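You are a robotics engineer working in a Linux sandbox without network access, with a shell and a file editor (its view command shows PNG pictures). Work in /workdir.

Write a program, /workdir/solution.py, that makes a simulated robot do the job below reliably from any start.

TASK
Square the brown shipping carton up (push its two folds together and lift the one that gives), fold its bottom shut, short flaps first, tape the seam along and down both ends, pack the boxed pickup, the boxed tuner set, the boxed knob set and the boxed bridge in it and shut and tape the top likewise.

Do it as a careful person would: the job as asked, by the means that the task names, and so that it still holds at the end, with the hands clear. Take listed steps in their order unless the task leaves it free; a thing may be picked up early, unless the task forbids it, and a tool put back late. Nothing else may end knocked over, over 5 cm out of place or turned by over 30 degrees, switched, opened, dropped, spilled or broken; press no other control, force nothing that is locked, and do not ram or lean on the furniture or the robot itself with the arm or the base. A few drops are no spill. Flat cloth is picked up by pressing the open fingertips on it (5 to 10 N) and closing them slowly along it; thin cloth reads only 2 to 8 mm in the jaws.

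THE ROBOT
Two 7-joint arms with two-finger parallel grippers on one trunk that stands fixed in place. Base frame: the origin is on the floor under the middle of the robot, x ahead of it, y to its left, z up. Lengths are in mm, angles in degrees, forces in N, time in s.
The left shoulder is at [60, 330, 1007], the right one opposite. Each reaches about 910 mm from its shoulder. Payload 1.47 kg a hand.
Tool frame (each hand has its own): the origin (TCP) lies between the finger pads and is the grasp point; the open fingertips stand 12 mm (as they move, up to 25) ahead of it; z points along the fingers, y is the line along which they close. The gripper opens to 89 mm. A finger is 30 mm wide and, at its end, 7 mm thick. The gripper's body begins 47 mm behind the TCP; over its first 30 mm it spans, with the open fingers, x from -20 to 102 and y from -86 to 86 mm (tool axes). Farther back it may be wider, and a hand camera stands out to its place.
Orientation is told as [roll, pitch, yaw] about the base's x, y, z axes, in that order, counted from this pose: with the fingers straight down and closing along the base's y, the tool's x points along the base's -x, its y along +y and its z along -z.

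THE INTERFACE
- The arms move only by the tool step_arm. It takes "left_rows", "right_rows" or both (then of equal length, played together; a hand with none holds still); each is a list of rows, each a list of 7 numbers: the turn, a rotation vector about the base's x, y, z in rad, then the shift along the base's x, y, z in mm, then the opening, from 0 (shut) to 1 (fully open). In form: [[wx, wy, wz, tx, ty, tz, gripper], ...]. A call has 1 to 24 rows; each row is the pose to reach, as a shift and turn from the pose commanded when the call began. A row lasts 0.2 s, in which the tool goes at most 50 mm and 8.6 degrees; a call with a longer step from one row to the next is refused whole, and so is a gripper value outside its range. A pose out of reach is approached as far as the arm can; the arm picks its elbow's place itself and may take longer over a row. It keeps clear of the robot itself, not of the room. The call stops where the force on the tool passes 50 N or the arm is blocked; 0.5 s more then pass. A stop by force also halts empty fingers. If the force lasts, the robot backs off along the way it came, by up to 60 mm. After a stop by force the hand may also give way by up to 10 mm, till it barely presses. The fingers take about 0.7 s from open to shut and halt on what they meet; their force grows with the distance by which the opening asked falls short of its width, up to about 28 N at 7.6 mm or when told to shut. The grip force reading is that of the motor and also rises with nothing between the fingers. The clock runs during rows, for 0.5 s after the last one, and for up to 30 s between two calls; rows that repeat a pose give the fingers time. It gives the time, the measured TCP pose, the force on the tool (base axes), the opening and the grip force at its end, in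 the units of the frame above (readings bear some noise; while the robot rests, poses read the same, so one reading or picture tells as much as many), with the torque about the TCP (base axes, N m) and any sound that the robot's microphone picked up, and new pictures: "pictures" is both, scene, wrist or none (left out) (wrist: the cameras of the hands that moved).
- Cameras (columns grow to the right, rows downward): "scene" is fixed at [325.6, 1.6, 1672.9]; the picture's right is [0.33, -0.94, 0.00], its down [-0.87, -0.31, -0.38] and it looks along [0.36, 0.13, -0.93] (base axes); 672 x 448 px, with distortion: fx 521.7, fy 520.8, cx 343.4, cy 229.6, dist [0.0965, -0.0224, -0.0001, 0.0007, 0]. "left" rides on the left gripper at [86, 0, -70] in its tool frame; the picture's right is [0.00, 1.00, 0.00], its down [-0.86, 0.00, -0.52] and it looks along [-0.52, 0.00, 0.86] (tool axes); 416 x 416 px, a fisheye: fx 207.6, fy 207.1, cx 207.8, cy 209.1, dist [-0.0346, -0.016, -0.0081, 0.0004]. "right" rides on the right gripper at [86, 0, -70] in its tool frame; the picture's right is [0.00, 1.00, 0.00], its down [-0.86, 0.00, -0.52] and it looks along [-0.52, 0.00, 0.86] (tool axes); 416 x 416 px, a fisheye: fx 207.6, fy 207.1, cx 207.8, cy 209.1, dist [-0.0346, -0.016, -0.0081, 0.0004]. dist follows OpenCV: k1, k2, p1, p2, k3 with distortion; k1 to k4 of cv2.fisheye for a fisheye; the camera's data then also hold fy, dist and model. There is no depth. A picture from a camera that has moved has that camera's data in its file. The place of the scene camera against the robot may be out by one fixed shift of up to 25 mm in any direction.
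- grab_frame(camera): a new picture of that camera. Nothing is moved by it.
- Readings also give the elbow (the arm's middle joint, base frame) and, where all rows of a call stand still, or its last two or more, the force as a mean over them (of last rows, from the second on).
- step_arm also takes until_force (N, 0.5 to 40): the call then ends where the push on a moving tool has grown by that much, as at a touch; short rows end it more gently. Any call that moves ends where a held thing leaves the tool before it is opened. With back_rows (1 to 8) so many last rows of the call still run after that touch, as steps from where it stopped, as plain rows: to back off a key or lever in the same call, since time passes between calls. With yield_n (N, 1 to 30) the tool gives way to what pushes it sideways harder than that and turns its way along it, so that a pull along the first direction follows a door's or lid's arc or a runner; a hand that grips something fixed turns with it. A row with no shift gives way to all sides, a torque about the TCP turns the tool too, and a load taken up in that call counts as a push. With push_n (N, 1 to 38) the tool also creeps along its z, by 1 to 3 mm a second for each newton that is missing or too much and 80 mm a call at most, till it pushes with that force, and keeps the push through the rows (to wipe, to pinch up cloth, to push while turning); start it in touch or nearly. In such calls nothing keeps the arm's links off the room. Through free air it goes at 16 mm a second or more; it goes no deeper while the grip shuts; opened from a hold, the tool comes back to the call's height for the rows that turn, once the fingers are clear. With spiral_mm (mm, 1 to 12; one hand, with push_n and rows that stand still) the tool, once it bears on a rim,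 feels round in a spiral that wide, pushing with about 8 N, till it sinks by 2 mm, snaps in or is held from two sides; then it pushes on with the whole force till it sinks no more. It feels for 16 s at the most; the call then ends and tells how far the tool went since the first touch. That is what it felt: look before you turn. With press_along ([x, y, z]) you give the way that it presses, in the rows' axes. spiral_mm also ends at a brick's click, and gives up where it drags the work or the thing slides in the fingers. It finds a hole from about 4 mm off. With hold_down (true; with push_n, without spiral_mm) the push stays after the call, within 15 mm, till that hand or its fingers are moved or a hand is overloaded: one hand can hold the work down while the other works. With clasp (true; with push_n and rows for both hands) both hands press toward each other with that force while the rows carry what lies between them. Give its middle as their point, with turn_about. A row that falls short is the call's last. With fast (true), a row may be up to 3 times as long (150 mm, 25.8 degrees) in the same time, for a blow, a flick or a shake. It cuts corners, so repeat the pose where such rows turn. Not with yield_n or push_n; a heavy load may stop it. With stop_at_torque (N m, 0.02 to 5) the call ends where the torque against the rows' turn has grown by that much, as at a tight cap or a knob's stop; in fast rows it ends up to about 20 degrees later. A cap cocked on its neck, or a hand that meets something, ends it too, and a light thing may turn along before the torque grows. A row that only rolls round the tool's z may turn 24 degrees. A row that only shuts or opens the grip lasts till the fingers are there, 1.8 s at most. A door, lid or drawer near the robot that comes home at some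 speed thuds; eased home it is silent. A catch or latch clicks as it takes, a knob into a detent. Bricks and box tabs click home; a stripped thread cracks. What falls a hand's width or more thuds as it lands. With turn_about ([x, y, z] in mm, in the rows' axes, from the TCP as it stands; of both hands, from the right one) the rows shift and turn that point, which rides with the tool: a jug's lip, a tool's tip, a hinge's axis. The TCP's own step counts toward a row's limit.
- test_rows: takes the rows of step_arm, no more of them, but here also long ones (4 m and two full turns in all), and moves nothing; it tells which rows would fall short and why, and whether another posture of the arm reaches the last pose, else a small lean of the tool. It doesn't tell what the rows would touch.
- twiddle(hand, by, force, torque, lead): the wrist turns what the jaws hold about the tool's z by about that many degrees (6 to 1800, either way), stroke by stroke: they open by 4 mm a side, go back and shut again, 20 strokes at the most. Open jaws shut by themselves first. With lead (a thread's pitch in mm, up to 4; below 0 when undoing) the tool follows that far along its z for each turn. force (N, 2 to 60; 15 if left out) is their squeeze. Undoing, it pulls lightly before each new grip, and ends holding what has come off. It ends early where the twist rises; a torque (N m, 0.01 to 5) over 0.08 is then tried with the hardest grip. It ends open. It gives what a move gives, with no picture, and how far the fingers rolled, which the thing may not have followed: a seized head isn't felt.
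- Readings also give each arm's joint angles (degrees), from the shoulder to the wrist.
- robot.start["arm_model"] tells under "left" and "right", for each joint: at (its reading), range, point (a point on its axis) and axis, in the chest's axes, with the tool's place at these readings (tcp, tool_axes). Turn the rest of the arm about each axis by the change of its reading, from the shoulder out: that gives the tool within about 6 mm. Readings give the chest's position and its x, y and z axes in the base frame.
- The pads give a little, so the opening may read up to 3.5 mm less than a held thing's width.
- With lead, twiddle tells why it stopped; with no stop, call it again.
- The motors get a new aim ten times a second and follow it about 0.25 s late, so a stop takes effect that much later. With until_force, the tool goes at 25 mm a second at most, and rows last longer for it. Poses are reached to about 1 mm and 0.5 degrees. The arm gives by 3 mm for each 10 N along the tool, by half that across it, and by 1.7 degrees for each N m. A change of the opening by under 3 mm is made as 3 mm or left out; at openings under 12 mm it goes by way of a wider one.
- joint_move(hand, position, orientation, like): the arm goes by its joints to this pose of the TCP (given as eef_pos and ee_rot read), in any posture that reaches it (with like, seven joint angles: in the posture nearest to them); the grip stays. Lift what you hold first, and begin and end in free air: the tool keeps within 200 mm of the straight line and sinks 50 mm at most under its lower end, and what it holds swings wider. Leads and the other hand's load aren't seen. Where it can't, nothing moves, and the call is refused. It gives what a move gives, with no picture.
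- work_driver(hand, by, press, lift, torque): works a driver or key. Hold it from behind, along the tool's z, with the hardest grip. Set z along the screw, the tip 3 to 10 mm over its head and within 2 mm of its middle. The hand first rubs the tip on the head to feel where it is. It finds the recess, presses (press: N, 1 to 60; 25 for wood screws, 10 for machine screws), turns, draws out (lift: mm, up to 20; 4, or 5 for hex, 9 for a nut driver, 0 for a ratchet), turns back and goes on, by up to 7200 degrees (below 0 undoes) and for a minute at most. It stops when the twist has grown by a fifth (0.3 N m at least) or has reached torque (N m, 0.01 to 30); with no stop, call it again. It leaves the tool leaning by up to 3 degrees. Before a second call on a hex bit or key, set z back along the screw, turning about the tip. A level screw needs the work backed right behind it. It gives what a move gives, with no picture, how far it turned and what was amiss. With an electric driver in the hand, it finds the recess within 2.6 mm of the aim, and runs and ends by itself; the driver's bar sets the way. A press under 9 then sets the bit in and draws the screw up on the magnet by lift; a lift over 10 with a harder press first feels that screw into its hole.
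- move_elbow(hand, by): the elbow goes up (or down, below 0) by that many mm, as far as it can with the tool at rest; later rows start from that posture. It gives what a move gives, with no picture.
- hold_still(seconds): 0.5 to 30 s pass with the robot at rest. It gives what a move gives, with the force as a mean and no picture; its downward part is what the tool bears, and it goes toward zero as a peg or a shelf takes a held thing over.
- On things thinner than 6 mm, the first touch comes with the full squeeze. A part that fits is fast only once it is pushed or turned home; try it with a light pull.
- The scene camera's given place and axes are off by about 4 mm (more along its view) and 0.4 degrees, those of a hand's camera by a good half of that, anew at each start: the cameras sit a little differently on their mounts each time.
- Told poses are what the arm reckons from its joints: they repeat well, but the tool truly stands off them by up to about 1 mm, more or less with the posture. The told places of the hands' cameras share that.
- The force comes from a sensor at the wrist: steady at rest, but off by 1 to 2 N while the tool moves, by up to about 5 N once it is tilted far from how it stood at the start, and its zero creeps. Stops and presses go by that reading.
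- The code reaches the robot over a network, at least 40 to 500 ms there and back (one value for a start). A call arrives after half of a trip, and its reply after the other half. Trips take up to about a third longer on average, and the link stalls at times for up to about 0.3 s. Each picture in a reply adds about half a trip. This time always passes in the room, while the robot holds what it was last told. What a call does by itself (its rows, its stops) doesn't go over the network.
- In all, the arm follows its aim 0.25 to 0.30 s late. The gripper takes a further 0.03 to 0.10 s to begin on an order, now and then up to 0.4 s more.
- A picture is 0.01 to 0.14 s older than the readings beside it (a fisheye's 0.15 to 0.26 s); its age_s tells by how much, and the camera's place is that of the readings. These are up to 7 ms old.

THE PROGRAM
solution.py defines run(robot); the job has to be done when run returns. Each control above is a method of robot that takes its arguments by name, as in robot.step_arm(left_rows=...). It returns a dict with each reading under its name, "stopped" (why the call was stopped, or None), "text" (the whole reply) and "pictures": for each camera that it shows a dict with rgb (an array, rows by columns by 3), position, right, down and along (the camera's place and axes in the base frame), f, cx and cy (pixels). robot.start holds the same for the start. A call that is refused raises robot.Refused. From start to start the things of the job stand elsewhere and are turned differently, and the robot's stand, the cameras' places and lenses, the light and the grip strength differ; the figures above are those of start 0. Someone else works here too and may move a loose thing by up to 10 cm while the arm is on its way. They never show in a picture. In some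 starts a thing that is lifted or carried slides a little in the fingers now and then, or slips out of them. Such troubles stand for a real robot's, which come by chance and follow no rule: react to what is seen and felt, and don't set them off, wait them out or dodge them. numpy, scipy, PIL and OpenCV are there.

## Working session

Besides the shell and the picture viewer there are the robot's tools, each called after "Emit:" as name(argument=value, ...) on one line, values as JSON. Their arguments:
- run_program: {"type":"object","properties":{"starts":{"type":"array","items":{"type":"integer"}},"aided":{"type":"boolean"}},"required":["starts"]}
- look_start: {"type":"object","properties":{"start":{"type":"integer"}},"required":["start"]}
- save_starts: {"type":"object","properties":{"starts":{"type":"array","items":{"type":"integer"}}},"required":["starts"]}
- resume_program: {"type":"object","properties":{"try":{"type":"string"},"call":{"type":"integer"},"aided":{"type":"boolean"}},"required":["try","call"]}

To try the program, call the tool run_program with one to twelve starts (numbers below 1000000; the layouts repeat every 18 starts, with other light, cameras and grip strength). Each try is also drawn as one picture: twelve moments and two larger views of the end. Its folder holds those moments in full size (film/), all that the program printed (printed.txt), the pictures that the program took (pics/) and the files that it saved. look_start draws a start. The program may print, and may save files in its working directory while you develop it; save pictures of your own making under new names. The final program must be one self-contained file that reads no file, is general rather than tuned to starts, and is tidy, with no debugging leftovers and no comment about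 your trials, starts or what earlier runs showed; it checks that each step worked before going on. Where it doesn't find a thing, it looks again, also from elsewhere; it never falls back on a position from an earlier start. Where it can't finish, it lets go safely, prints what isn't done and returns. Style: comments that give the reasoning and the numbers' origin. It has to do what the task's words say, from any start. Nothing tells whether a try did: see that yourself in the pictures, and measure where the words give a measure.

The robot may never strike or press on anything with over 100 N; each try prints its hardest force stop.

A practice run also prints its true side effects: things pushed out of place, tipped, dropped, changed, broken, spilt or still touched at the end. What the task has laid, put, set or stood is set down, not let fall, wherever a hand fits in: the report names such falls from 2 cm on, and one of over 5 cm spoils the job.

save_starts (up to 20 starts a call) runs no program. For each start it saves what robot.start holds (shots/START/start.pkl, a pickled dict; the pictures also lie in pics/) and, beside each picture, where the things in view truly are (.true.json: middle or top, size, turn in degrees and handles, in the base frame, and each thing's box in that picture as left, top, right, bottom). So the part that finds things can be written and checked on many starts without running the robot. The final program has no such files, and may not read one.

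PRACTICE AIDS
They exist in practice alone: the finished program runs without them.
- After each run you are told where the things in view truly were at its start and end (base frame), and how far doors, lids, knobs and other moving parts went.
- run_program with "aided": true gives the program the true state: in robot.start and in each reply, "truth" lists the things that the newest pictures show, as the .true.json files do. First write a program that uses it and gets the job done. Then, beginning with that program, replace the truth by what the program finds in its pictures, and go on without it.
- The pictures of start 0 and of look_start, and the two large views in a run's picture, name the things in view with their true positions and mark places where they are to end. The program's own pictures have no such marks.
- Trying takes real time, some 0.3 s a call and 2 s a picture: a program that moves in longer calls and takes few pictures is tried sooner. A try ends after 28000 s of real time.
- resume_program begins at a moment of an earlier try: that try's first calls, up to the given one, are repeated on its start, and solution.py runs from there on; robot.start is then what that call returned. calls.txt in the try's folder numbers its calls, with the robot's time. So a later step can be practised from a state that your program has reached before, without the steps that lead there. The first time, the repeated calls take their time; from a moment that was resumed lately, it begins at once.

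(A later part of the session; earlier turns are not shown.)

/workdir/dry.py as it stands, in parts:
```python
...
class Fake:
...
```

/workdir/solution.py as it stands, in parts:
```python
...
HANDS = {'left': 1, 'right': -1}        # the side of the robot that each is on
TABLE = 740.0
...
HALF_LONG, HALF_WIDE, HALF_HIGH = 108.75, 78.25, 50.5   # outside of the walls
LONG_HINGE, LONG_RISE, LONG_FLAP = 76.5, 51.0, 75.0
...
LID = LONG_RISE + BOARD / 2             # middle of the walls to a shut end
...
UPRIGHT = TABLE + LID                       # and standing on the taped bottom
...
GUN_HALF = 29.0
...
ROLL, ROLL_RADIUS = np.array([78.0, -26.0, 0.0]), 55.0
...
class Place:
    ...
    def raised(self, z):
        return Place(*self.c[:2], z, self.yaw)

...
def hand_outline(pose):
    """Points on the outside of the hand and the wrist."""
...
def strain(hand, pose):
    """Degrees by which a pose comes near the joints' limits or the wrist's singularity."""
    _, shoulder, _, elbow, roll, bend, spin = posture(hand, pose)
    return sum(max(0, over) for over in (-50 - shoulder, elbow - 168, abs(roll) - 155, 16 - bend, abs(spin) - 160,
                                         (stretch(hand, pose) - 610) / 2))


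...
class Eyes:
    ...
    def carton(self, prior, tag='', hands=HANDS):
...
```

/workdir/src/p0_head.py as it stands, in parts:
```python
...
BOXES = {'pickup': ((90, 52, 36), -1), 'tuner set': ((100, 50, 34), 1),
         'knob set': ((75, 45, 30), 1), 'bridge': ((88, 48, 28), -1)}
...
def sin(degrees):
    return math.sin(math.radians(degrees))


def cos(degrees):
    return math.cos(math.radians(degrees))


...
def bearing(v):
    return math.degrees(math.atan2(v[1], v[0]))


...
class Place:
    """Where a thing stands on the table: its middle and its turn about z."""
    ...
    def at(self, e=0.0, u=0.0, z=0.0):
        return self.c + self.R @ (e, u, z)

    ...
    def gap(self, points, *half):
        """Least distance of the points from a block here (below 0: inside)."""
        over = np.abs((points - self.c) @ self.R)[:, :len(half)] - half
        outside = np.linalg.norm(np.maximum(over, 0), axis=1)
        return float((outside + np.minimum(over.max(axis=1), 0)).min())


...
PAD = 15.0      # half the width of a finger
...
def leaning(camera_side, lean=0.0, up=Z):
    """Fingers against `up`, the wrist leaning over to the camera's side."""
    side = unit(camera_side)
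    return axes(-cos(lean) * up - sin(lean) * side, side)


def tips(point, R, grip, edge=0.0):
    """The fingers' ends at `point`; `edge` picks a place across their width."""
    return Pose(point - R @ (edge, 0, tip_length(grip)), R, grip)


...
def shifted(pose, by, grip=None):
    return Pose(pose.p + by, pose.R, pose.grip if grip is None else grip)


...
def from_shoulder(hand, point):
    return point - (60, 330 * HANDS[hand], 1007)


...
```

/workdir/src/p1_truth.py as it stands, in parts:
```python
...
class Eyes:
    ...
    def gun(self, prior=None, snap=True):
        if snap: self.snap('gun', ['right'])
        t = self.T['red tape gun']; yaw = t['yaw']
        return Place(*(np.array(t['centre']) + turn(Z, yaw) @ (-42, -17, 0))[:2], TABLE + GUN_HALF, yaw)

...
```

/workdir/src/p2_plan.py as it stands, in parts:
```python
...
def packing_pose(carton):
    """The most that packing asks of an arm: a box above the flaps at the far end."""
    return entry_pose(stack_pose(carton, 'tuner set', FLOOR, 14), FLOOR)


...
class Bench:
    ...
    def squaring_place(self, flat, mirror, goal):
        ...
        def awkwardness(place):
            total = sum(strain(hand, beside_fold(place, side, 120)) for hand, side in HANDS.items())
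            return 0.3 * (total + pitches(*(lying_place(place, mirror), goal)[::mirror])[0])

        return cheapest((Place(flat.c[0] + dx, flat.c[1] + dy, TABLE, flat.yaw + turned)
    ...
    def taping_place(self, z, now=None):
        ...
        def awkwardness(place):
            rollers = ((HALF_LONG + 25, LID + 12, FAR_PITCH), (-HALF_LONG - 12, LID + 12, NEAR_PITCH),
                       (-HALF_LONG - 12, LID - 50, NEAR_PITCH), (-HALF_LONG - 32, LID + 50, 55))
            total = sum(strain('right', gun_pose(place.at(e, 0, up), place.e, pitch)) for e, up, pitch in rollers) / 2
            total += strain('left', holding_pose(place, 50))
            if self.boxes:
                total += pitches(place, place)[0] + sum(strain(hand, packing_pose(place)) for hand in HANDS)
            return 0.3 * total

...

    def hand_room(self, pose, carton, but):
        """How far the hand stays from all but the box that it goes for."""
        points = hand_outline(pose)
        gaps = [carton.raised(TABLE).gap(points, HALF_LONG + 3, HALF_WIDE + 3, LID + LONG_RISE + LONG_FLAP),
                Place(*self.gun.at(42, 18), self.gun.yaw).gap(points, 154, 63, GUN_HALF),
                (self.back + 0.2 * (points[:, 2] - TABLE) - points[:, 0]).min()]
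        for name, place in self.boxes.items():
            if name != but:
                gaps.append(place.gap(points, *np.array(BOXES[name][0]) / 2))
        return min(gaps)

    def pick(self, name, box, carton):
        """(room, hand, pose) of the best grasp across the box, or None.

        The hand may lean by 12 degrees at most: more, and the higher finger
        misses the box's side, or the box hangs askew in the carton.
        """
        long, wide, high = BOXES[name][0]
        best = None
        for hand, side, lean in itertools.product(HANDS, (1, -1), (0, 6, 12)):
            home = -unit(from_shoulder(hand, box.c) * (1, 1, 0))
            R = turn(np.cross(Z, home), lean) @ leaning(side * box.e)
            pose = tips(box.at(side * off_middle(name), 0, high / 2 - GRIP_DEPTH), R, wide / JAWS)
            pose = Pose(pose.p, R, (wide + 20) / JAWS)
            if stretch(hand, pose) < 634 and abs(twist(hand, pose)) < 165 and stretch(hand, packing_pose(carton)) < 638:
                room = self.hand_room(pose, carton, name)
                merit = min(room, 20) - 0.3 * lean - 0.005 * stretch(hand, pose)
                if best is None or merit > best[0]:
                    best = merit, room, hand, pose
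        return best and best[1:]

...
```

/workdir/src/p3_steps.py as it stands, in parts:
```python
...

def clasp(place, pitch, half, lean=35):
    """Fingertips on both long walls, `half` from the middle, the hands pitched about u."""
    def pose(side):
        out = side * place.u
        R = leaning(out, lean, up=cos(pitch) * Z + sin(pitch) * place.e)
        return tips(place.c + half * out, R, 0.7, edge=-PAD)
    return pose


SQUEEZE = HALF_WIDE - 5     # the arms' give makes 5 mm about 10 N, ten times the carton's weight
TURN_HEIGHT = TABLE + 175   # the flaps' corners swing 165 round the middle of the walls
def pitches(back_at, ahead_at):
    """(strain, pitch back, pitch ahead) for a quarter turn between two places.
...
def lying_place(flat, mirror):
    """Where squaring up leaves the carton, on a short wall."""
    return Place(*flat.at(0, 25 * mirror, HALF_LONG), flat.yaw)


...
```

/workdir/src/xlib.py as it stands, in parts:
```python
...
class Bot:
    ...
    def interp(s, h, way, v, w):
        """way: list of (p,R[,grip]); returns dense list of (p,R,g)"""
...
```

```bash
cd /workdir; cat src/p4_run.py; cat mka.sh dry2.sh; cat dry.py
```

```text
# ------------------------------------------------------------------ the job

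class Job:
    def __init__(self, robot):
        self.arms = Arms(robot)
        self.eyes = Eyes(robot, self.arms)
        self.bench = self.carton = self.flaps = None

    def survey(self):
        for hand, side in HANDS.items():
            self.arms.joint_move(hand, Pose(np.array([520, 200 * side, 1060.0]), leaning(side * Y)))
        self.eyes.snap('survey', (), True)
        self.flat, self.mirror = self.eyes.flat()
        self.bench = self.eyes.bench()
        print(self.bench.front, self.bench.left, self.bench.back, self.bench.gun, self.bench.boxes)

    def look_pose(self, side):
        return Pose(self.carton.at(0, 100 * side, 215), leaning(side * self.carton.u, 25), 1.0)

    def look(self, tag, snap=True):
        arms = self.arms
        arms.move(**{h: over(h, arms.aim[h], max(arms.aim[h].p[2], self.carton.c[2] + 165)) for h in HANDS})
        arms.move(**{h: arms.swing(h, self.look_pose(side)) for h, side in HANDS.items()})
        for h in HANDS:
            arms.elbow_up(h)
        if snap:
            self.carton, self.flaps = self.eyes.carton(self.carton, tag)

    def set_up(self):
        arms = self.arms
        for attempt in range(6):
            flat = self.flat
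            self.carton = self.site = self.bench.taping_place(ON_FLAPS)
            goal = self.bench.squaring_place(flat, self.mirror, self.site)
            print('flat', flat, '->', goal)
            approach = on_top if goal.off(flat) > 1 else beside_fold
            arms.both(lambda s: [approach(flat, s, 120), approach(flat, s, 45)])
            self.flat, self.mirror = self.eyes.flat('low')
            if self.flat.off(flat) < 8:
                if approach is beside_fold:
                    print('site', self.site)
                    arms.both(lambda s: approach(self.flat, s, 20))
                    return square_up(arms, self.flat, self.mirror, self.site)
                arms.both(lambda s: approach(self.flat, s, 25))
                slide_flat(arms, self.flat, goal)
                flat = goal
            arms.both(lambda s: Pose(flat.at(0, 110 * s, 220), leaning(s * flat.u), 1.0))
            self.flat, self.mirror = self.eyes.flat()
            self.bench = self.eyes.bench()
        raise Trouble('no place')

    def shut(self):
        self.look('open')
        fold_short_flaps(self.arms, self.carton, {-1: self.flaps['near'], 1: self.flaps['far']}, 125 if self.carton.c[2] > 830 else 114)
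        self.look('short')
        fold_long_flaps(self.arms, self.carton, (self.flaps['left'], self.flaps['right']))

    def tape(self):
        arms = self.arms
        self.look('long')
        hold_shut(arms, self.carton)
        self.carton, self.flaps = self.eyes.carton(self.carton, 'held')
        place = self.bench.gun
        arms.move(right=[Pose(place.at(30, 0, 250), leaning(place.e - place.u), 0.55), Pose(place.at(30, 0, 150), leaning(place.e), 0.55)])
        arms.elbow_up('right')
        self.bench.gun = self.eyes.gun(place)
        gun = Gun(arms, self.eyes, self.bench.gun)
        gun.take()
        gun.tape(self.carton)
        gun.put_back()
        self.look('taped')
        c = self.carton
        hands = {1: 'left', -1: 'right'} if c.c[1] > 0 else {1: 'right', -1: 'left'}
        ways = {}
        for end, h in hands.items():
            side = HANDS[h]
            pose = within_reach(h, Pose(c.at(125 if end > 0 else -175, 70 * side, LID + 60), leaning(side * c.u + (1 if end > 0 else -0.3) * c.e), 1.0))
            ways[h] = arms.swing(h, pose)
        arms.move(**ways)
        self.eyes.carton(c, 'ends')
        self.eyes.snap('end', (), True)
        self.look('after', False)

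    def flip(self):
        turn_over(self.arms, self.carton, self.site)
        self.carton = self.site.raised(UPRIGHT)

    def shift(self, goal):
        if goal is None:
            raise Trouble('no room')
        print('shift', self.carton, '->', goal)
        self.look('shift')
        slide_carton(self.arms, self.carton, goal)
        self.carton = goal.raised(UPRIGHT)
        self.look('shifted')

    def fetch(self, name):
        """Find the box, grasp it and lift it; tells the hand."""
        arms, bench = self.arms, self.bench
        hand = None
        for attempt in range(7):
            box = bench.boxes[name] = self.eyes.box(name)
            way = bench.way_to(name, self.carton)
            print(name, box, way and way[0])
            if not way:
                self.shift(bench.packing_place(name, self.carton))
                continue
            hand, pose, pull = way
            self.park(hand)
            arms.move(**{hand: arms.swing(hand, over(hand, pose)) + [over(hand, pose, TABLE + 150)]})
            try:
                if self.eyes.box(name, hands=[hand]).off(box) > 6:
                    raise Trouble('moved')
                arms.move(**{hand: shifted(pose, 30 * Z)})
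                if self.eyes.box(name, hands=[hand]).off(box) > 6:
                    raise Trouble('moved')
                if pull:
                    print('  pull', hand, pose.p.round(), pull.p.round())
                    slide_box(arms, *way)
                    self.eyes.box(name, hands=[hand])
                    continue
                grasp_box(arms, hand, name, pose)
                del bench.boxes[name]
                return hand
            except Trouble as t:
                print('  retry', t)
                arms.holding[hand] = None
                arms.move(**{hand: over(hand, shifted(arms.aim[hand], 0, 0.8))})
                self.eyes.snap('lost ' + name, HANDS, True)
        raise Trouble('could not fetch ' + name)

    def stow(self, hand, name):
        arms = self.arms
        size, end = BOXES[name]
        seat = stack_pose(self.carton, name, self.level[end], 14)
        arms.move(**{hand: arms.swing(hand, over(hand, seat))})
        self.carton, _ = self.eyes.carton(self.carton, 'carry', [hand])
        set_box(arms, hand, name, self.carton, self.level[end], self.eyes.held_box(hand, name))
        self.carton, _ = self.eyes.carton(self.carton, 'packed ' + name, [hand])
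        t = self.eyes.T['boxed ' + name]
        print('  ', name, ((t['centre'] - self.carton.c) @ self.carton.R).round(), t['yaw'], t['tilt'])
        self.level[end] += size[2]

    def pack(self):
        self.level = {1: FLOOR, -1: FLOOR}
        self.look('pack')
        for name in BOXES:
            for attempt in range(3):
                hand = self.fetch(name)
                try:
                    self.stow(hand, name)
                    break
                except Trouble as t:
                    if 'left the' not in str(t): raise
                    print('  LOST', t, self.arms.pose(hand).p)
                    self.arms.holding[hand] = None
                    self.arms.move(**{hand: over(hand, shifted(self.arms.aim[hand], 0, 0.3))})
                    self.eyes.snap('lost ' + name, HANDS, True)
                    self.look('lost')
                    print(self.eyes.T['boxed ' + name])
                    if self.carton.gap(self.eyes.box(name).c[None], HALF_LONG, HALF_WIDE) < 0:
                        self.level[BOXES[name][1]] += BOXES[name][0][2]
                        break
        best = self.bench.taping_place(UPRIGHT, self.carton)
        if best is not self.carton:
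            self.shift(best)

    def park(self, busy):
        """The other hand makes room, and keeps the carton in view."""
        hand = 'left' if busy == 'right' else 'right'
        side = HANDS[hand]
        pose = Pose(self.carton.at(-60, 230 * side, 230), leaning(side * self.carton.u, 20), 1.0)
        if norm(pose.p - self.arms.aim[hand].p) > 30:
            self.arms.move(**{hand: self.arms.swing(hand, pose)})


def run(robot):
    job = Job(robot)
    try:
        for i, step in enumerate((job.survey, job.set_up, job.shut, job.tape, job.flip, job.pack, job.shut, job.tape)):
            print('==', step.__name__, job.arms.now['time'])
            step()
    except Trouble as t:
        print('TROUBLE', t, job.arms.now['time'])
        job.eyes.snap('trouble', scene=True); print(job.eyes.angles())
        if 'gun left' in str(t):
            job.arms.holding['right'] = None
            job.arms.move(**{h: shifted(job.arms.aim[h], (max(1060, job.arms.aim[h].p[2]) - job.arms.aim[h].p[2]) * Z) for h in HANDS})
            job.survey()
#!/bin/bash
cd /workdir; ./mk.sh src/p0_head.py src/p1_truth.py src/p2_plan.py src/p3_steps.py src/p4_run.py "$@"
#!/bin/bash
cd /workdir; (python3 dry.py 0 2 3 4 6 1 5 8 12 > tmp/d1.txt 2>&1 &  python3 dry.py 7 9 10 11 13 16 14 15 17 > tmp/d2.txt 2>&1; wait); cat tmp/d1.txt tmp/d2.txt | cut -c1-170 | grep -v "far wall" | grep -v "pickup'"
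"""kinematic dry run of solution.py with nominal eyes"""
import sys, importlib.util, numpy as np, math, os
import ik, lay
from scipy.spatial.transform import Rotation as Rot
spec=importlib.util.spec_from_file_location('sol','solution.py'); S=importlib.util.module_from_spec(spec); spec.loader.exec_module(S)
H=('left','right'); D=np.diag([-1.,1,-1])
def track(h,q,p,R):
    for k in range(12):
        p0,R0,P,W,J=ik.jac(h,q); e=np.r_[(p-p0)/1000,ik.rv(R@R0.T)]
        if np.abs(e).max()<2e-4: break
        dq=J.T@np.linalg.solve(J@J.T+1e-4*np.eye(6),e); dq*=min(1,.06/np.abs(dq).max()); q=np.clip(q+dq,np.maximum(ik.LO,[-9,-9,-9,.4,-9,-9,-9]),ik.HI)
    return q
class Fake:
    class Refused(Exception): pass
    def __init__(s):
        s.q={'left':np.radians([73.8,-21.9,-61.1,114.5,-19.6,77.2,-160.9]),'right':np.radians([46.2,-15.1,-8.1,115.7,-2.1,79.2,-141.1])}
        s.cmd={h:ik.fk(h,s.q[h])[:2] for h in H}; s.g={h:1 for h in H}; s.t=0; s.start=s.o(); s.worst={}; s.calls=0
    def o(s):
        o=dict(time=s.t,stopped=None,text='heard: rip snap',heard='rip snap')
        for h in H:
            p,R=s.cmd[h]
            o.update({h+'_eef_pos':p,h+'_ee_rot':Rot.from_matrix(R@D).as_euler('xyz',degrees=True),h+'_ft_force':[0,0,0],h+'_grip_width':max(22,89*s.g[h]+3*(40<89*s.g[h]<48.1)),h+'_grip_force':20,h+'_joint angles':np.degrees(s.q[h])})
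        return o
    def where(s):
        f=sys._getframe(2)
        while f.f_code.co_name in ('move','both','grip','through','_restore','_send','_logged','<lambda>','rise'): f=f.f_back
        return f'{f.f_code.co_name}:{f.f_lineno}'
    def step_arm(s,until_force=None,**kw):
        w=s.where(); s.calls+=1; c0=dict(s.cmd); n=len(next(iter(kw.values())))
        for i in range(n):
            for h in H:
                if h+'_rows' not in kw: continue
                r=kw[h+'_rows'][i]; p,R=c0[h][0]+r[3:6],Rot.from_rotvec(r[:3]).as_matrix()@c0[h][1]
                assert np.linalg.norm(p-s.cmd[h][0])<=50 and np.degrees(np.linalg.norm(ik.rv(R@s.cmd[h][1].T)))<8.6 and 0<=r[6]<=1,(w,r)
                st=S.stretch(h,S.Pose(p,R))
                if st>636: s.worst[(w,h[0],'stretch')]=max(s.worst.get((w,h[0],'stretch'),(0,)),(round(st),))
                q=track(h,s.q[h],p,R); err=np.linalg.norm(ik.fk(h,q)[0]-p); jump=np.degrees(np.abs(q-s.q[h]).max())
                Q=np.degrees(q); m=np.minimum(Q-np.degrees(ik.LO),np.degrees(ik.HI)-Q); m[3]=min(m[3],Q[3]-25)
                if m.min()<6 or err>1 or jump>36:
                    k=(w,h[0]); v=(round(m.min()),f'j{m.argmin()+1}',round(err),round(jump),Q.round().astype(int).tolist())
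                    if k not in s.worst or v<s.worst[k]: s.worst[k]=v
                if os.environ.get('V','~') in w: print(w,h[0],p.round(),Q.round(),round(st),round(err))
                s.q[h]=q; s.cmd[h]=p,R; s.g[h]=r[6]
            if i%2==0:
                P=[S.hand_outline(S.Pose(*s.cmd[h],s.g[h])) for h in H]; d=np.linalg.norm(P[0][:,None]-P[1],axis=2).min()
                if d<16: s.worst[(w,'hands')]=min(s.worst.get((w,'hands'),(99,)),(round(d),))
        s.t+=.5+.2*n
        return s.o()
    def joint_move(s,hand,position,orientation,like):
        p,R=np.array(position),Rot.from_euler('xyz',orientation,degrees=True).as_matrix()@D
        s.q[hand]=ik.track(hand,np.radians(like),[(p,R)],n=6); s.cmd[hand]=p,R; s.t+=2
        return s.o()
    def grab_frame(s,camera): return dict(pictures={camera:dict(position=[0,0,0])})
def go(n):
    T=lay.layout(n)
    import json; extra=json.load(open('extra.json')).get(str(n),{}) if os.path.exists('extra.json') else {}
    T={**extra,**T}
    if 'wound copper coil' not in T or 'red tape gun' not in T or any('boxed '+k not in T for k in S.BOXES): print(n,'incomplete'); return
    class E(S.Eyes):
        def snap(s,*a,**k): s.T=T
        def carton(s,prior,*a,**k): return prior,dict(near=0,far=0,left=0,right=0)
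        def gun_seat(s): return S.Pose(2*S.Z,np.eye(3))
        def held_box(s,*a): return 60
        def flat(s,*a):
            f,m=E0.flat(s); return getattr(s,'moved',f),m
    E0=S.Eyes; S.Eyes=E; S.press=lambda *a,**k:0.
    sf,sb=S.slide_flat,S.slide_box
    def slide_flat(arms,flat,goal): sf(arms,flat,goal); E.moved=goal
    def slide_box(arms,hand,a,b):
        sb(arms,hand,a,b); k=min(S.BOXES,key=lambda k:np.linalg.norm(np.array(T['boxed '+k]['centre'])-a.p)); T['boxed '+k]['centre']=np.array(T['boxed '+k]['centre'])+b.p-a.p
    S.slide_flat,S.slide_box=slide_flat,slide_box
    r=Fake(); print('#### start',n)
    S.print=lambda *a:(None if a[0] in('==','  ') or a[0] in S.BOXES else print('   ',*a))
    S.run(r); S.Eyes=E0; S.slide_flat,S.slide_box=sf,sb
    print('    time',round(r.t),'calls',r.calls)
    for k,v in r.worst.items(): print('    !',*k,*v)
if __name__=='__main__':
    os.makedirs('tmp/dry',exist_ok=True)
    S.Arms._send=S._send
    for n in map(int,sys.argv[1:]): go(n)
```

```bash
cd /workdir; ./mka.sh; time ./dry2.sh 2>&1 | head -150
```

```text
built
#### start 0
    flat (615, 45) turned -0 -> (535, 35) turned 0
    flat (535, 35) turned 0 -> (535, 35) turned 0
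    site (550, 30) turned -6
      pull left [816. 187. 802.] [801. 213. 802.]
      pull right [814. -77. 794.] [758. -98. 794.]
    time 461 calls 218
    ! look:1135 r 44 j4 0 41 [34, -5, -2, 137, 86, 7, 32]
#### start 2
    flat (487, -192) turned 8 -> (447, -152) turned 8
    flat (447, -152) turned 8 -> (447, -152) turned 8
    site (510, -50) turned -12
    shift (510, -50) turned -12 -> (520, 60) turned -6
    time 473 calls 221
    ! square_up:778 l 0 j5 4 18 [70, 7, -25, 130, 175, 4, -46]
    ! quarter_turn:718 l 0 j5 7 7 [114, 18, -65, 138, 175, 22, -53]
    ! quarter_turn:721 l -1 j4 121 9 [175, -89, -47, 24, 98, -95, -42]
    ! quarter_turn:723 l -1 j4 122 0 [175, -95, -41, 24, 92, -95, -43]
    ! quarter_turn:724 l -1 j4 96 0 [175, -95, -41, 24, 92, -95, -45]
    ! look:1134 l -1 j4 100 1 [175, -94, -40, 24, 92, -95, -44]
    ! look:1135 l -1 j4 111 3 [175, -83, -35, 24, 92, -95, -36]
    ! tape:1018 r 5 j4 0 1 [7, -56, 35, 176, 135, 71, 3]
    ! tape:1021 r 4 j4 0 1 [5, -50, 38, 177, 139, 75, -5]
    ! tape:1023 r 5 j4 0 3 [3, -46, 38, 176, 138, 77, -5]
    ! look:1135 r 29 j4 0 36 [17, -21, 9, 152, 87, 9, 34]
#### start 3
    flat (393, 84) turned -12 -> (393, 84) turned -12
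    site (410, 110) turned 0
    shift (410, 110) turned 0 -> (500, 70) turned -6
    time 461 calls 216
    ! quarter_turn:721 r 0 j1 4 2 [175, -86, -97, 58, 156, -84, -26]
    ! quarter_turn:723 r 0 j1 4 0 [175, -87, -97, 58, 155, -83, -26]
    ! quarter_turn:724 r 1 j1 0 1 [174, -87, -97, 59, 154, -83, -26]
    ! look:1134 r 1 j1 0 4 [174, -73, -90, 54, 162, -94, -16]
    ! look:1135 r 1 j1 0 4 [174, -69, -90, 56, 159, -92, -17]
#### start 4
    flat (558, 98) turned 8 -> (478, 58) turned 3
    flat (478, 58) turned 3 -> (478, 58) turned 3
    site (520, 30) turned -6
    time 470 calls 216
    ! quarter_turn:721 r 42 j5 0 37 [48, -5, -10, 137, 133, 4, -12]
    ! look:1135 r 38 j4 3 41 [41, -11, -9, 143, 54, 9, 66]
#### start 6
    flat (533, -124) turned -4 -> (443, -94) turned 1
    flat (443, -94) turned 1 -> (443, -94) turned 1
    site (490, -20) turned -12
      pull right [ 746. -173.  796.] [ 723. -154.  796.]
    time 480 calls 223
    ! quarter_turn:721 l 39 j4 0 38 [47, -7, -3, 142, 108, 5, 17]
    ! tape:1021 r 6 j4 0 1 [14, -44, 41, 175, 149, 68, -11]
    ! quarter_turn:721 r 32 j4 0 40 [34, -15, 4, 149, 119, 2, 11]
    ! look:1135 r 27 j4 0 37 [18, -23, 13, 154, 76, 10, 52]
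    ! tape:1018 r 6 j4 0 1 [16, -34, 36, 175, 150, 71, -22]
1 incomplete
5 incomplete
8 incomplete
12 incomplete
#### start 7
    flat (547, -151) turned -29 -> (537, -151) turned -19
    flat (537, -151) turned -19 -> (537, -151) turned -19
    site (520, 30) turned -6
      pull right [777.  -9. 803.] [747.  43. 803.]
      pull right [ 777. -264.  796.] [ 747. -212.  796.]
    time 487 calls 226
    ! quarter_turn:721 r 41 j5 0 38 [52, -5, -15, 137, 134, 4, -13]
    ! look:1135 r 37 j4 4 41 [46, -11, -14, 144, 55, 7, 65]
#### start 9
    flat (475, -50) turned -13 -> (475, -50) turned -13
    site (480, 40) turned -6
    time 441 calls 203
    ! grasp_box:1064 l stretch 637
#### start 10
    flat (496, -76) turned 9 -> (496, -76) turned 9
    site (480, 50) turned -6
    time 455 calls 208
#### start 11
    flat (562, -106) turned 7 -> (472, -76) turned 2
    flat (472, -76) turned 2 -> (472, -76) turned 2
    site (500, -20) turned -12
      pull right [752. -44. 798.] [729. -25. 798.]
    time 457 calls 218
    ! quarter_turn:721 r 24 j4 2 38 [99, -29, -56, 157, 66, -23, 54]
#### start 13
    flat (475, 20) turned -5 -> (475, 20) turned -5
    site (450, 70) turned -6
    time 452 calls 206
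    ! tape:1191 r 3 j7 0 6 [57, -8, 2, 136, 0, 52, 172]
    ! look:1134 r 3 j7 0 5 [57, -10, 2, 133, 0, 56, 172]
#### start 16
    flat (630, -177) turned -4 -> (560, -157) turned -4
    flat (560, -157) turned -4 -> (560, -157) turned -4
    site (550, -50) turned -6
      pull left [788. -25. 803.] [767.  93. 803.]
    time 468 calls 217
    ! set_up:1149 l stretch 637
    ! quarter_turn:721 l 63 j4 2 26 [-18, 26, 64, 118, 86, -8, 16]
14 incomplete
15 incomplete
17 incomplete
real	0m36.691s
user	1m7.120s
sys	0m0.169s
```

```bash
cd /workdir; python3 - <<'E'
import re
s=open('src/p3_steps.py').read()
old=s[s.index('def clasp('):s.index('SQUEEZE =')]
new='''def clasp(place, pitch, half):
    """Fingertips on both long walls, `half` from the middle, the hands pitched about u."""
    def pose(side):
        out = side * place.u
        # Leaning out further than the shoulder lies, a hand never comes in line with its forearm.
        reach = from_shoulder('left' if side > 0 else 'right', place.c)
        lean = float(np.clip(bearing((reach @ place.e, -reach @ out)) + 2, 35, 60))
        R = leaning(out, lean, up=cos(pitch) * Z + sin(pitch) * place.e)
        return tips(place.c + half * out, R, 0.7, edge=-PAD)
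    return pose


'''
s=s.replace(old,new)
open('src/p3_steps.py','w').write(s)
E
./mka.sh; time ./dry2.sh 2>&1 | grep -v "flat (\|pull\|time" | head -150
```

```text
built
#### start 0
    site (550, 30) turned -6
#### start 2
    site (500, -50) turned -18
    ! tape:1024 r 5 j4 0 2 [10, -31, 46, 176, 160, 72, -25]
    ! tape:1021 r 6 j4 0 1 [12, -36, 44, 175, 159, 68, -21]
    ! tape:1032 r 6 j4 0 9 [4, -55, 14, 175, 116, 70, 18]
#### start 3
    site (410, 110) turned 0
    shift (410, 110) turned 0 -> (500, 70) turned -6
    ! look:1138 r 0 j7 0 1 [-2, 5, 18, 116, 60, 88, 175]
#### start 4
    site (500, 40) turned -6
#### start 6
    site (480, -10) turned -12
    ! fold_short_flaps:847 l 4 j4 0 7 [32, -62, 18, 177, -17, 26, 47]
1 incomplete
5 incomplete
8 incomplete
12 incomplete
#### start 7
    site (500, 40) turned -6
#### start 9
    site (490, 40) turned -6
    ! grasp_box:1067 l stretch 637
#### start 10
    site (490, 60) turned -6
#### start 11
    site (500, -20) turned -12
#### start 13
    site (450, 70) turned -6
    ! look:1138 r 0 j7 0 1 [-6, 4, 15, 117, 60, 88, 175]
    ! tape:1194 r 3 j7 0 6 [57, -8, 2, 136, 0, 52, 172]
    ! look:1137 r 3 j7 0 5 [57, -10, 2, 133, 0, 56, 172]
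#### start 16
    site (550, -50) turned -6
    ! set_up:1152 l stretch 637
14 incomplete
15 incomplete
17 incomplete
real	0m35.675s
user	1m4.841s
sys	0m0.094s
```

```bash
cd /workdir; python3 - <<'E'
s=open('dry.py').read()
s=s.replace("""                if d<16: s.worst[(w,'hands')]=min(s.worst.get((w,'hands'),(99,)),(round(d),))
""","""                if d<16: s.worst[(w,'hands')]=min(s.worst.get((w,'hands'),(99,)),(round(d),))
                b=getattr(getattr(s,'job',None),'bench',None)
                if b and w.split(':')[0] in('quarter_turn','turn_over','slide_carton','square_up','fold_short_flaps','fold','crease','look','hold_shut','set_up','slide_flat','park'):
                    for h,pts in zip(H,P):
                        G={'gun':S.Place(*b.gun.at(78,26),0).gap(pts,50,50,29),'gun2':b.gun.gap(pts,150,14,20),'table':pts[18:,2].min()-740}
                        for n,pl in b.boxes.items(): G[n]=pl.gap(pts,*np.array(S.BOXES[n][0])/2)
                        for n,g in G.items():
                            if g<12: s.worst[(w,h[0],n)]=min(s.worst.get((w,h[0],n),(99,)),(round(g),))
""")
s=s.replace("    r=Fake(); print('#### start',n)\n","""    r=Fake(); print('#### start',n)
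    if not hasattr(S,'J0'): S.J0=S.Job
    class J(S.J0):
        def __init__(s,rb): super().__init__(rb); rb.job=s
    S.Job=J
""")
open('dry.py','w').write(s)
E
./dry2.sh 2>&1 | grep -v "flat (\|pull\|time\| j[1-7] " | head -150
```

```text
#### start 0
Traceback (most recent call last):
  File "/workdir/dry.py", line 91, in <module>
    for n in map(int,sys.argv[1:]): go(n)
                                    ~~^^^
  File "/workdir/dry.py", line 85, in go
    S.run(r); S.Eyes=E0; S.slide_flat,S.slide_box=sf,sb
    ~~~~~^^^
  File "/workdir/solution.py", line 1297, in run
    step()
    ~~~~^^
  File "/workdir/solution.py", line 1152, in set_up
    arms.both(lambda s: [approach(flat, s, 120), approach(flat, s, 45)])
    ~~~~~~~~~^^^^^^^^^^^^^^^^^^^^^^^^^^^^^^^^^^^^^^^^^^^^^^^^^^^^^^^^^^^
  File "/workdir/solution.py", line 330, in both
    return self.move(**{h: way(side) for h, side in HANDS.items()}, **options)
           ~~~~~~~~~^^^^^^^^^^^^^^^^^^^^^^^^^^^^^^^^^^^^^^^^^^^^^^^^^^^^^^^^^^
  File "/workdir/solution.py", line 297, in move
    stopped, done = self._send(rows[:24], until)
                    ~~~~~~~~~~^^^^^^^^^^^^^^^^^^
  File "/workdir/solution.py", line 272, in _send
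    self.now = self.robot.step_arm(**args)
               ~~~~~~~~~~~~~~~~~~~^^^^^^^^
  File "/workdir/dry.py", line 54, in step_arm
    s.t+=.5+.2*n
            ~~^~
TypeError: can't multiply sequence by non-int of type 'float'
#### start 7
Traceback (most recent call last):
  File "/workdir/dry.py", line 91, in <module>
    for n in map(int,sys.argv[1:]): go(n)
                                    ~~^^^
  File "/workdir/dry.py", line 85, in go
    S.run(r); S.Eyes=E0; S.slide_flat,S.slide_box=sf,sb
    ~~~~~^^^
  File "/workdir/solution.py", line 1297, in run
    step()
    ~~~~^^
  File "/workdir/solution.py", line 1152, in set_up
    arms.both(lambda s: [approach(flat, s, 120), approach(flat, s, 45)])
    ~~~~~~~~~^^^^^^^^^^^^^^^^^^^^^^^^^^^^^^^^^^^^^^^^^^^^^^^^^^^^^^^^^^^
  File "/workdir/solution.py", line 330, in both
    return self.move(**{h: way(side) for h, side in HANDS.items()}, **options)
           ~~~~~~~~~^^^^^^^^^^^^^^^^^^^^^^^^^^^^^^^^^^^^^^^^^^^^^^^^^^^^^^^^^^
  File "/workdir/solution.py", line 297, in move
    stopped, done = self._send(rows[:24], until)
                    ~~~~~~~~~~^^^^^^^^^^^^^^^^^^
  File "/workdir/solution.py", line 272, in _send
    self.now = self.robot.step_arm(**args)
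               ~~~~~~~~~~~~~~~~~~~^^^^^^^^
  File "/workdir/dry.py", line 54, in step_arm
    s.t+=.5+.2*n
            ~~^~
TypeError: can't multiply sequence by non-int of type 'float'
```

```bash
cd /workdir; sed -i 's/for n,pl in b.boxes.items(): G\[n\]=pl.gap(pts,\*np.array(S.BOXES\[n\]\[0\])\/2)/for nm,pl in b.boxes.items(): G[nm]=pl.gap(pts,*np.array(S.BOXES[nm][0])\/2)/; s/for n,g in G.items():/for nm,g in G.items():/; s/if g<12: s.worst\[(w,h\[0\],n)\]=min(s.worst.get((w,h\[0\],n),(99,)),(round(g),))/if g<12: s.worst[(w,h[0],nm)]=min(s.worst.get((w,h[0],nm),(99,)),(round(g),))/' dry.py; ./dry2.sh 2>&1 | grep -v "flat (\|pull\|time\| j[1-7] " | head -150
```

```text
#### start 0
    site (550, 30) turned -6
    ! quarter_turn:727 r gun2 10
#### start 2
    site (500, -50) turned -18
    ! square_up:777 r gun2 10
    ! quarter_turn:726 l pickup 12
    ! quarter_turn:727 l pickup 2
#### start 3
    site (410, 110) turned 0
    shift (410, 110) turned 0 -> (500, 70) turned -6
    ! slide_carton:806 r gun -1
#### start 4
    site (500, 40) turned -6
    ! square_up:757 r knob set 12
#### start 6
    site (480, -10) turned -12
1 incomplete
5 incomplete
8 incomplete
12 incomplete
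#### start 7
    site (500, 40) turned -6
#### start 9
    site (490, 40) turned -6
    ! grasp_box:1067 l stretch 637
#### start 10
    site (490, 60) turned -6
    ! square_up:777 r gun 2
    ! square_up:781 r gun 10
#### start 11
    site (500, -20) turned -12
    ! square_up:777 r gun2 6
#### start 13
    site (450, 70) turned -6
#### start 16
    site (550, -50) turned -6
    ! set_up:1152 l stretch 637
14 incomplete
15 incomplete
17 incomplete
```

```bash
cd /workdir; python3 - <<'E'
s=open('src/p3_steps.py').read()
old=s[s.index('def clasp('):s.index('SQUEEZE =')]
new='''def clasp(place, pitch, half):
    """Fingertips on both long walls, `half` from the middle, the hands pitched about u."""
    def pose(side):
        # Leaning out by 35 degrees clears the flaps. Pitched back, a hand also has to lean out
        # further than its shoulder lies, or it comes in line with its forearm and the wrist locks.
        out = side * place.u
        reach = from_shoulder('left' if side > 0 else 'right', place.c)
        most = np.clip(bearing((reach @ place.e, -reach @ out)) + 2, 35, 58)
        R = leaning(out, np.interp(pitch, [-15, 30], [most, 35]) if pitch else 35,
                    up=cos(pitch) * Z + sin(pitch) * place.e)
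        return tips(place.c + half * out, R, 0.7, edge=-PAD)
    return pose


'''
new=new.replace("""np.interp(pitch, [-15, 30], [most, 35]) if pitch else 35,
                    up=""","np.interp(pitch, [-25, 0], [most, 35]), up=")
s=s.replace(old,new)
open('src/p3_steps.py','w').write(s)
s=open('src/p2_plan.py').read()
old=s[s.index('    def hand_room('):s.index('    def pick(')]
new='''    def hand_room(self, pose, carton=None, but=None):
        """How far the hand stays from all but the box that it goes for."""
        points = hand_outline(pose)
        gaps = [Place(*self.gun.at(42, -14), self.gun.yaw).gap(points, 154, 31, GUN_HALF),
                Place(*self.gun.at(ROLL[0], -ROLL[1]), self.gun.yaw).gap(points, 52, 55, GUN_HALF),
                (self.back + 0.2 * (points[:, 2] - TABLE) - points[:, 0]).min()]
        gaps += [place.gap(points, *np.array(BOXES[name][0]) / 2) for name, place in self.boxes.items() if name != but]
        if carton:
            gaps.append(carton.raised(TABLE).gap(points, HALF_LONG + 3, HALF_WIDE + 3, LID + LONG_RISE + LONG_FLAP))
        return min(gaps)

    def tightness(self, *poses):
        """By how much the poses of both hands (each a function of the side) lack 15 mm of room."""
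        return sum(max(0, 15 - self.hand_room(pose(side))) for pose in poses for side in (1, -1))

'''
s=s.replace(old,new)
s=s.replace("""                total += pitches(place, place)[0] + sum(strain(hand, packing_pose(place)) for hand in HANDS)
""","""                cost, back, _ = pitches(place, place)
                total += cost + 2 * self.tightness(clasp(place.raised(UPRIGHT + 20), back, HALF_WIDE + 25))
                total += sum(strain(hand, packing_pose(place)) for hand in HANDS)
""")
s=s.replace("""            return 0.3 * (total + pitches(*(lying_place(place, mirror), goal)[::mirror])[0])
""","""            total += self.tightness(lambda s: tips(place.at(0, (s * 80 + 25 * mirror), 25), leaning(s * place.u, 32), 0.7))
            return 0.3 * (total + pitches(*(lying_place(place, mirror), goal)[::mirror])[0])
""")
open('src/p2_plan.py','w').write(s)
E
./mka.sh; sed -n 770,790p solution.py;  ./dry2.sh 2>&1 | grep -v "pull\|time" | head -150
```

```text
built
        if norm(arms.pose('left').p - arms.pose('right').p) < flat_span - 5:    # 8 mm at 24 degrees
            break
    else:
        through([(0, 0, 10, 0, 0, 0, 0), (0, 0, -8, 0, 0, 0, 0)], mm=6)
        raise Trouble('the folds did not give')
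    through([(30, 12.5, 10, 3, 0, 0, 0), (36, 15, 5, 6, 0, 0, 0),
             (42, 18, 3, 7, 0, 0, 0), (60, 26, 2, 8, 4, 4, 15), (75, 33, 2, 9, 8, 8, 30), (90, 41, 2, 10, 12, 12, 50),
             (105, 50, 2, 10, 12, 12, 70), (120, 59, 2, 10, 12, 12, 90), (135, 68, 2, 10, 12, 12, 110),
             (137, 69, 2, 10, 12, 12, 110)], mm=20, degrees=4)
    through([(135, 76, 2, 10, 12, 22, 120), (126, 82, 2, 10, 12, 28, 125), (116, 87, 2, 10, 12, 32, 130)],
            mm=20, degrees=4)
    through([(108, 89, 2, 10, 12, 32, 130), (100, 90, 2, 10, 12, 32, 130), (95, 90, 2, 10, 12, 32, 130)],
            mm=20, degrees=4)
    # It would sag the way it came, so the hand on that side stays while the other moves up.
    free = 'right' if mirror == 1 else 'left'
    arms.move(mm=4, **{free: shifted(arms.aim[free], -25 * u)})
    lying = lying_place(flat, mirror)
    first, last = pitches(*(lying, goal)[::mirror])[1:][::mirror]
    steps = [(60, 0.2, 82, 100), (40, 0.45, 81, 100), (20, 0.7, 80, 95), (0, 1, 80, 90)]
    arms.both(lambda s: [clasp(lying.raised(lying.c[2] + up), share * first, guard if s == mirror else other)(s)
                         for up, share, guard, other in steps], mm=20, degrees=5)
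#### start 0
    flat (615, 45) turned -0 -> (535, 35) turned 0
    flat (535, 35) turned 0 -> (535, 35) turned 0
    site (550, 60) turned -6
#### start 2
    flat (487, -192) turned 8 -> (447, -162) turned 3
    flat (447, -162) turned 3 -> (447, -162) turned 3
    site (530, -80) turned 0
    ! square_up:785 r gun2 10
#### start 3
    flat (393, 84) turned -12 -> (393, 84) turned -12
    site (410, 110) turned 0
    shift (410, 110) turned 0 -> (500, 70) turned -6
#### start 4
    flat (558, 98) turned 8 -> (478, 58) turned 3
    flat (478, 58) turned 3 -> (478, 58) turned 3
    site (500, 40) turned -6
    ! square_up:765 r knob set 12
#### start 6
    flat (533, -124) turned -4 -> (433, -104) turned 1
    flat (433, -104) turned 1 -> (433, -104) turned 1
    site (480, -20) turned -12
    ! tape:1032 r 5 j4 0 1 [17, -47, 42, 176, 152, 66, -10]
    ! tape:1034 r 5 j4 0 3 [16, -46, 40, 176, 149, 66, -7]
    ! fold_short_flaps:855 l 5 j4 0 6 [31, -60, 21, 176, -15, 25, 48]
    ! tape:1029 r 5 j4 0 1 [20, -33, 35, 176, 152, 70, -24]
1 incomplete
5 incomplete
8 incomplete
12 incomplete
#### start 7
    flat (547, -151) turned -29 -> (537, -151) turned -19
    flat (537, -151) turned -19 -> (537, -151) turned -19
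    site (500, 40) turned -6
#### start 9
    flat (475, -50) turned -13 -> (475, -50) turned -13
    site (490, 40) turned -6
    ! grasp_box:1075 l stretch 637
#### start 10
    flat (496, -76) turned 9 -> (496, -76) turned 9
    site (490, 60) turned -6
    ! square_up:785 r gun 2
    ! square_up:789 r gun 11
#### start 11
    flat (562, -106) turned 7 -> (472, -86) turned 2
    flat (472, -86) turned 2 -> (472, -86) turned 2
    site (500, -20) turned -12
    ! square_up:785 r gun2 6
#### start 13
    flat (475, 20) turned -5 -> (475, 20) turned -5
    site (450, 70) turned -6
    ! tape:1202 r 3 j7 0 6 [57, -8, 2, 136, 0, 52, 172]
    ! look:1145 r 3 j7 0 5 [57, -10, 2, 133, 0, 56, 172]
#### start 16
    flat (630, -177) turned -4 -> (580, -167) turned 1
    flat (580, -167) turned 1 -> (580, -167) turned 1
    site (550, -50) turned -6
    ! set_up:1160 l stretch 637
14 incomplete
15 incomplete
17 incomplete
```

```bash
cd /workdir; python3 - <<'E'
s=open('src/p2_plan.py').read()
s=s.replace("""            total += self.tightness(lambda s: tips(place.at(0, (s * 80 + 25 * mirror), 25), leaning(s * place.u, 32), 0.7))
""","""            total += self.tightness(tips(place.at(0, -65 * mirror, 20), leaning(-mirror * place.u, 32), 0.7, -PAD))
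""")
s=s.replace("""total += cost + 2 * self.tightness(clasp(place.raised(UPRIGHT + 20), back, HALF_WIDE + 25))""",
"""total += cost + self.tightness(*map(clasp(place.raised(UPRIGHT + 20), back, HALF_WIDE + 25), (1, -1)))""")
s=s.replace('''        """By how much the poses of both hands (each a function of the side) lack 15 mm of room."""
        return sum(max(0, 15 - self.hand_room(pose(side))) for pose in poses for side in (1, -1))
''','''        """A cost for poses of a hand that have less than 15 mm of room."""
        return sum(2 * max(0, 15 - self.hand_room(pose)) for pose in poses)
''')
open('src/p2_plan.py','w').write(s)
s=open('src/p3_steps.py').read()
s=s.replace("shifted(arms.aim[free], -25 * u)","shifted(arms.aim[free], 15 * Z - 25 * u)")
open('src/p3_steps.py','w').write(s)
E
./mka.sh;  ./dry2.sh 2>&1 | grep -v "pull\|time" | grep "###\|!\|TROU\|Error" | head -150
```

```text
built
#### start 0
#### start 2
#### start 3
#### start 4
    ! square_up:765 r knob set 12
#### start 6
    ! tape:1032 r 5 j4 0 1 [17, -47, 42, 176, 152, 66, -10]
    ! tape:1034 r 5 j4 0 3 [16, -46, 40, 176, 149, 66, -7]
    ! fold_short_flaps:855 l 5 j4 0 6 [31, -60, 21, 176, -15, 25, 48]
    ! tape:1029 r 5 j4 0 1 [20, -33, 35, 176, 152, 70, -24]
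#### start 7
#### start 9
    ! grasp_box:1075 l stretch 637
#### start 10
#### start 11
#### start 13
    ! tape:1202 r 3 j7 0 6 [57, -8, 2, 136, 0, 52, 172]
    ! look:1145 r 3 j7 0 5 [57, -10, 2, 133, 0, 56, 172]
#### start 16
    ! set_up:1160 l stretch 637
```

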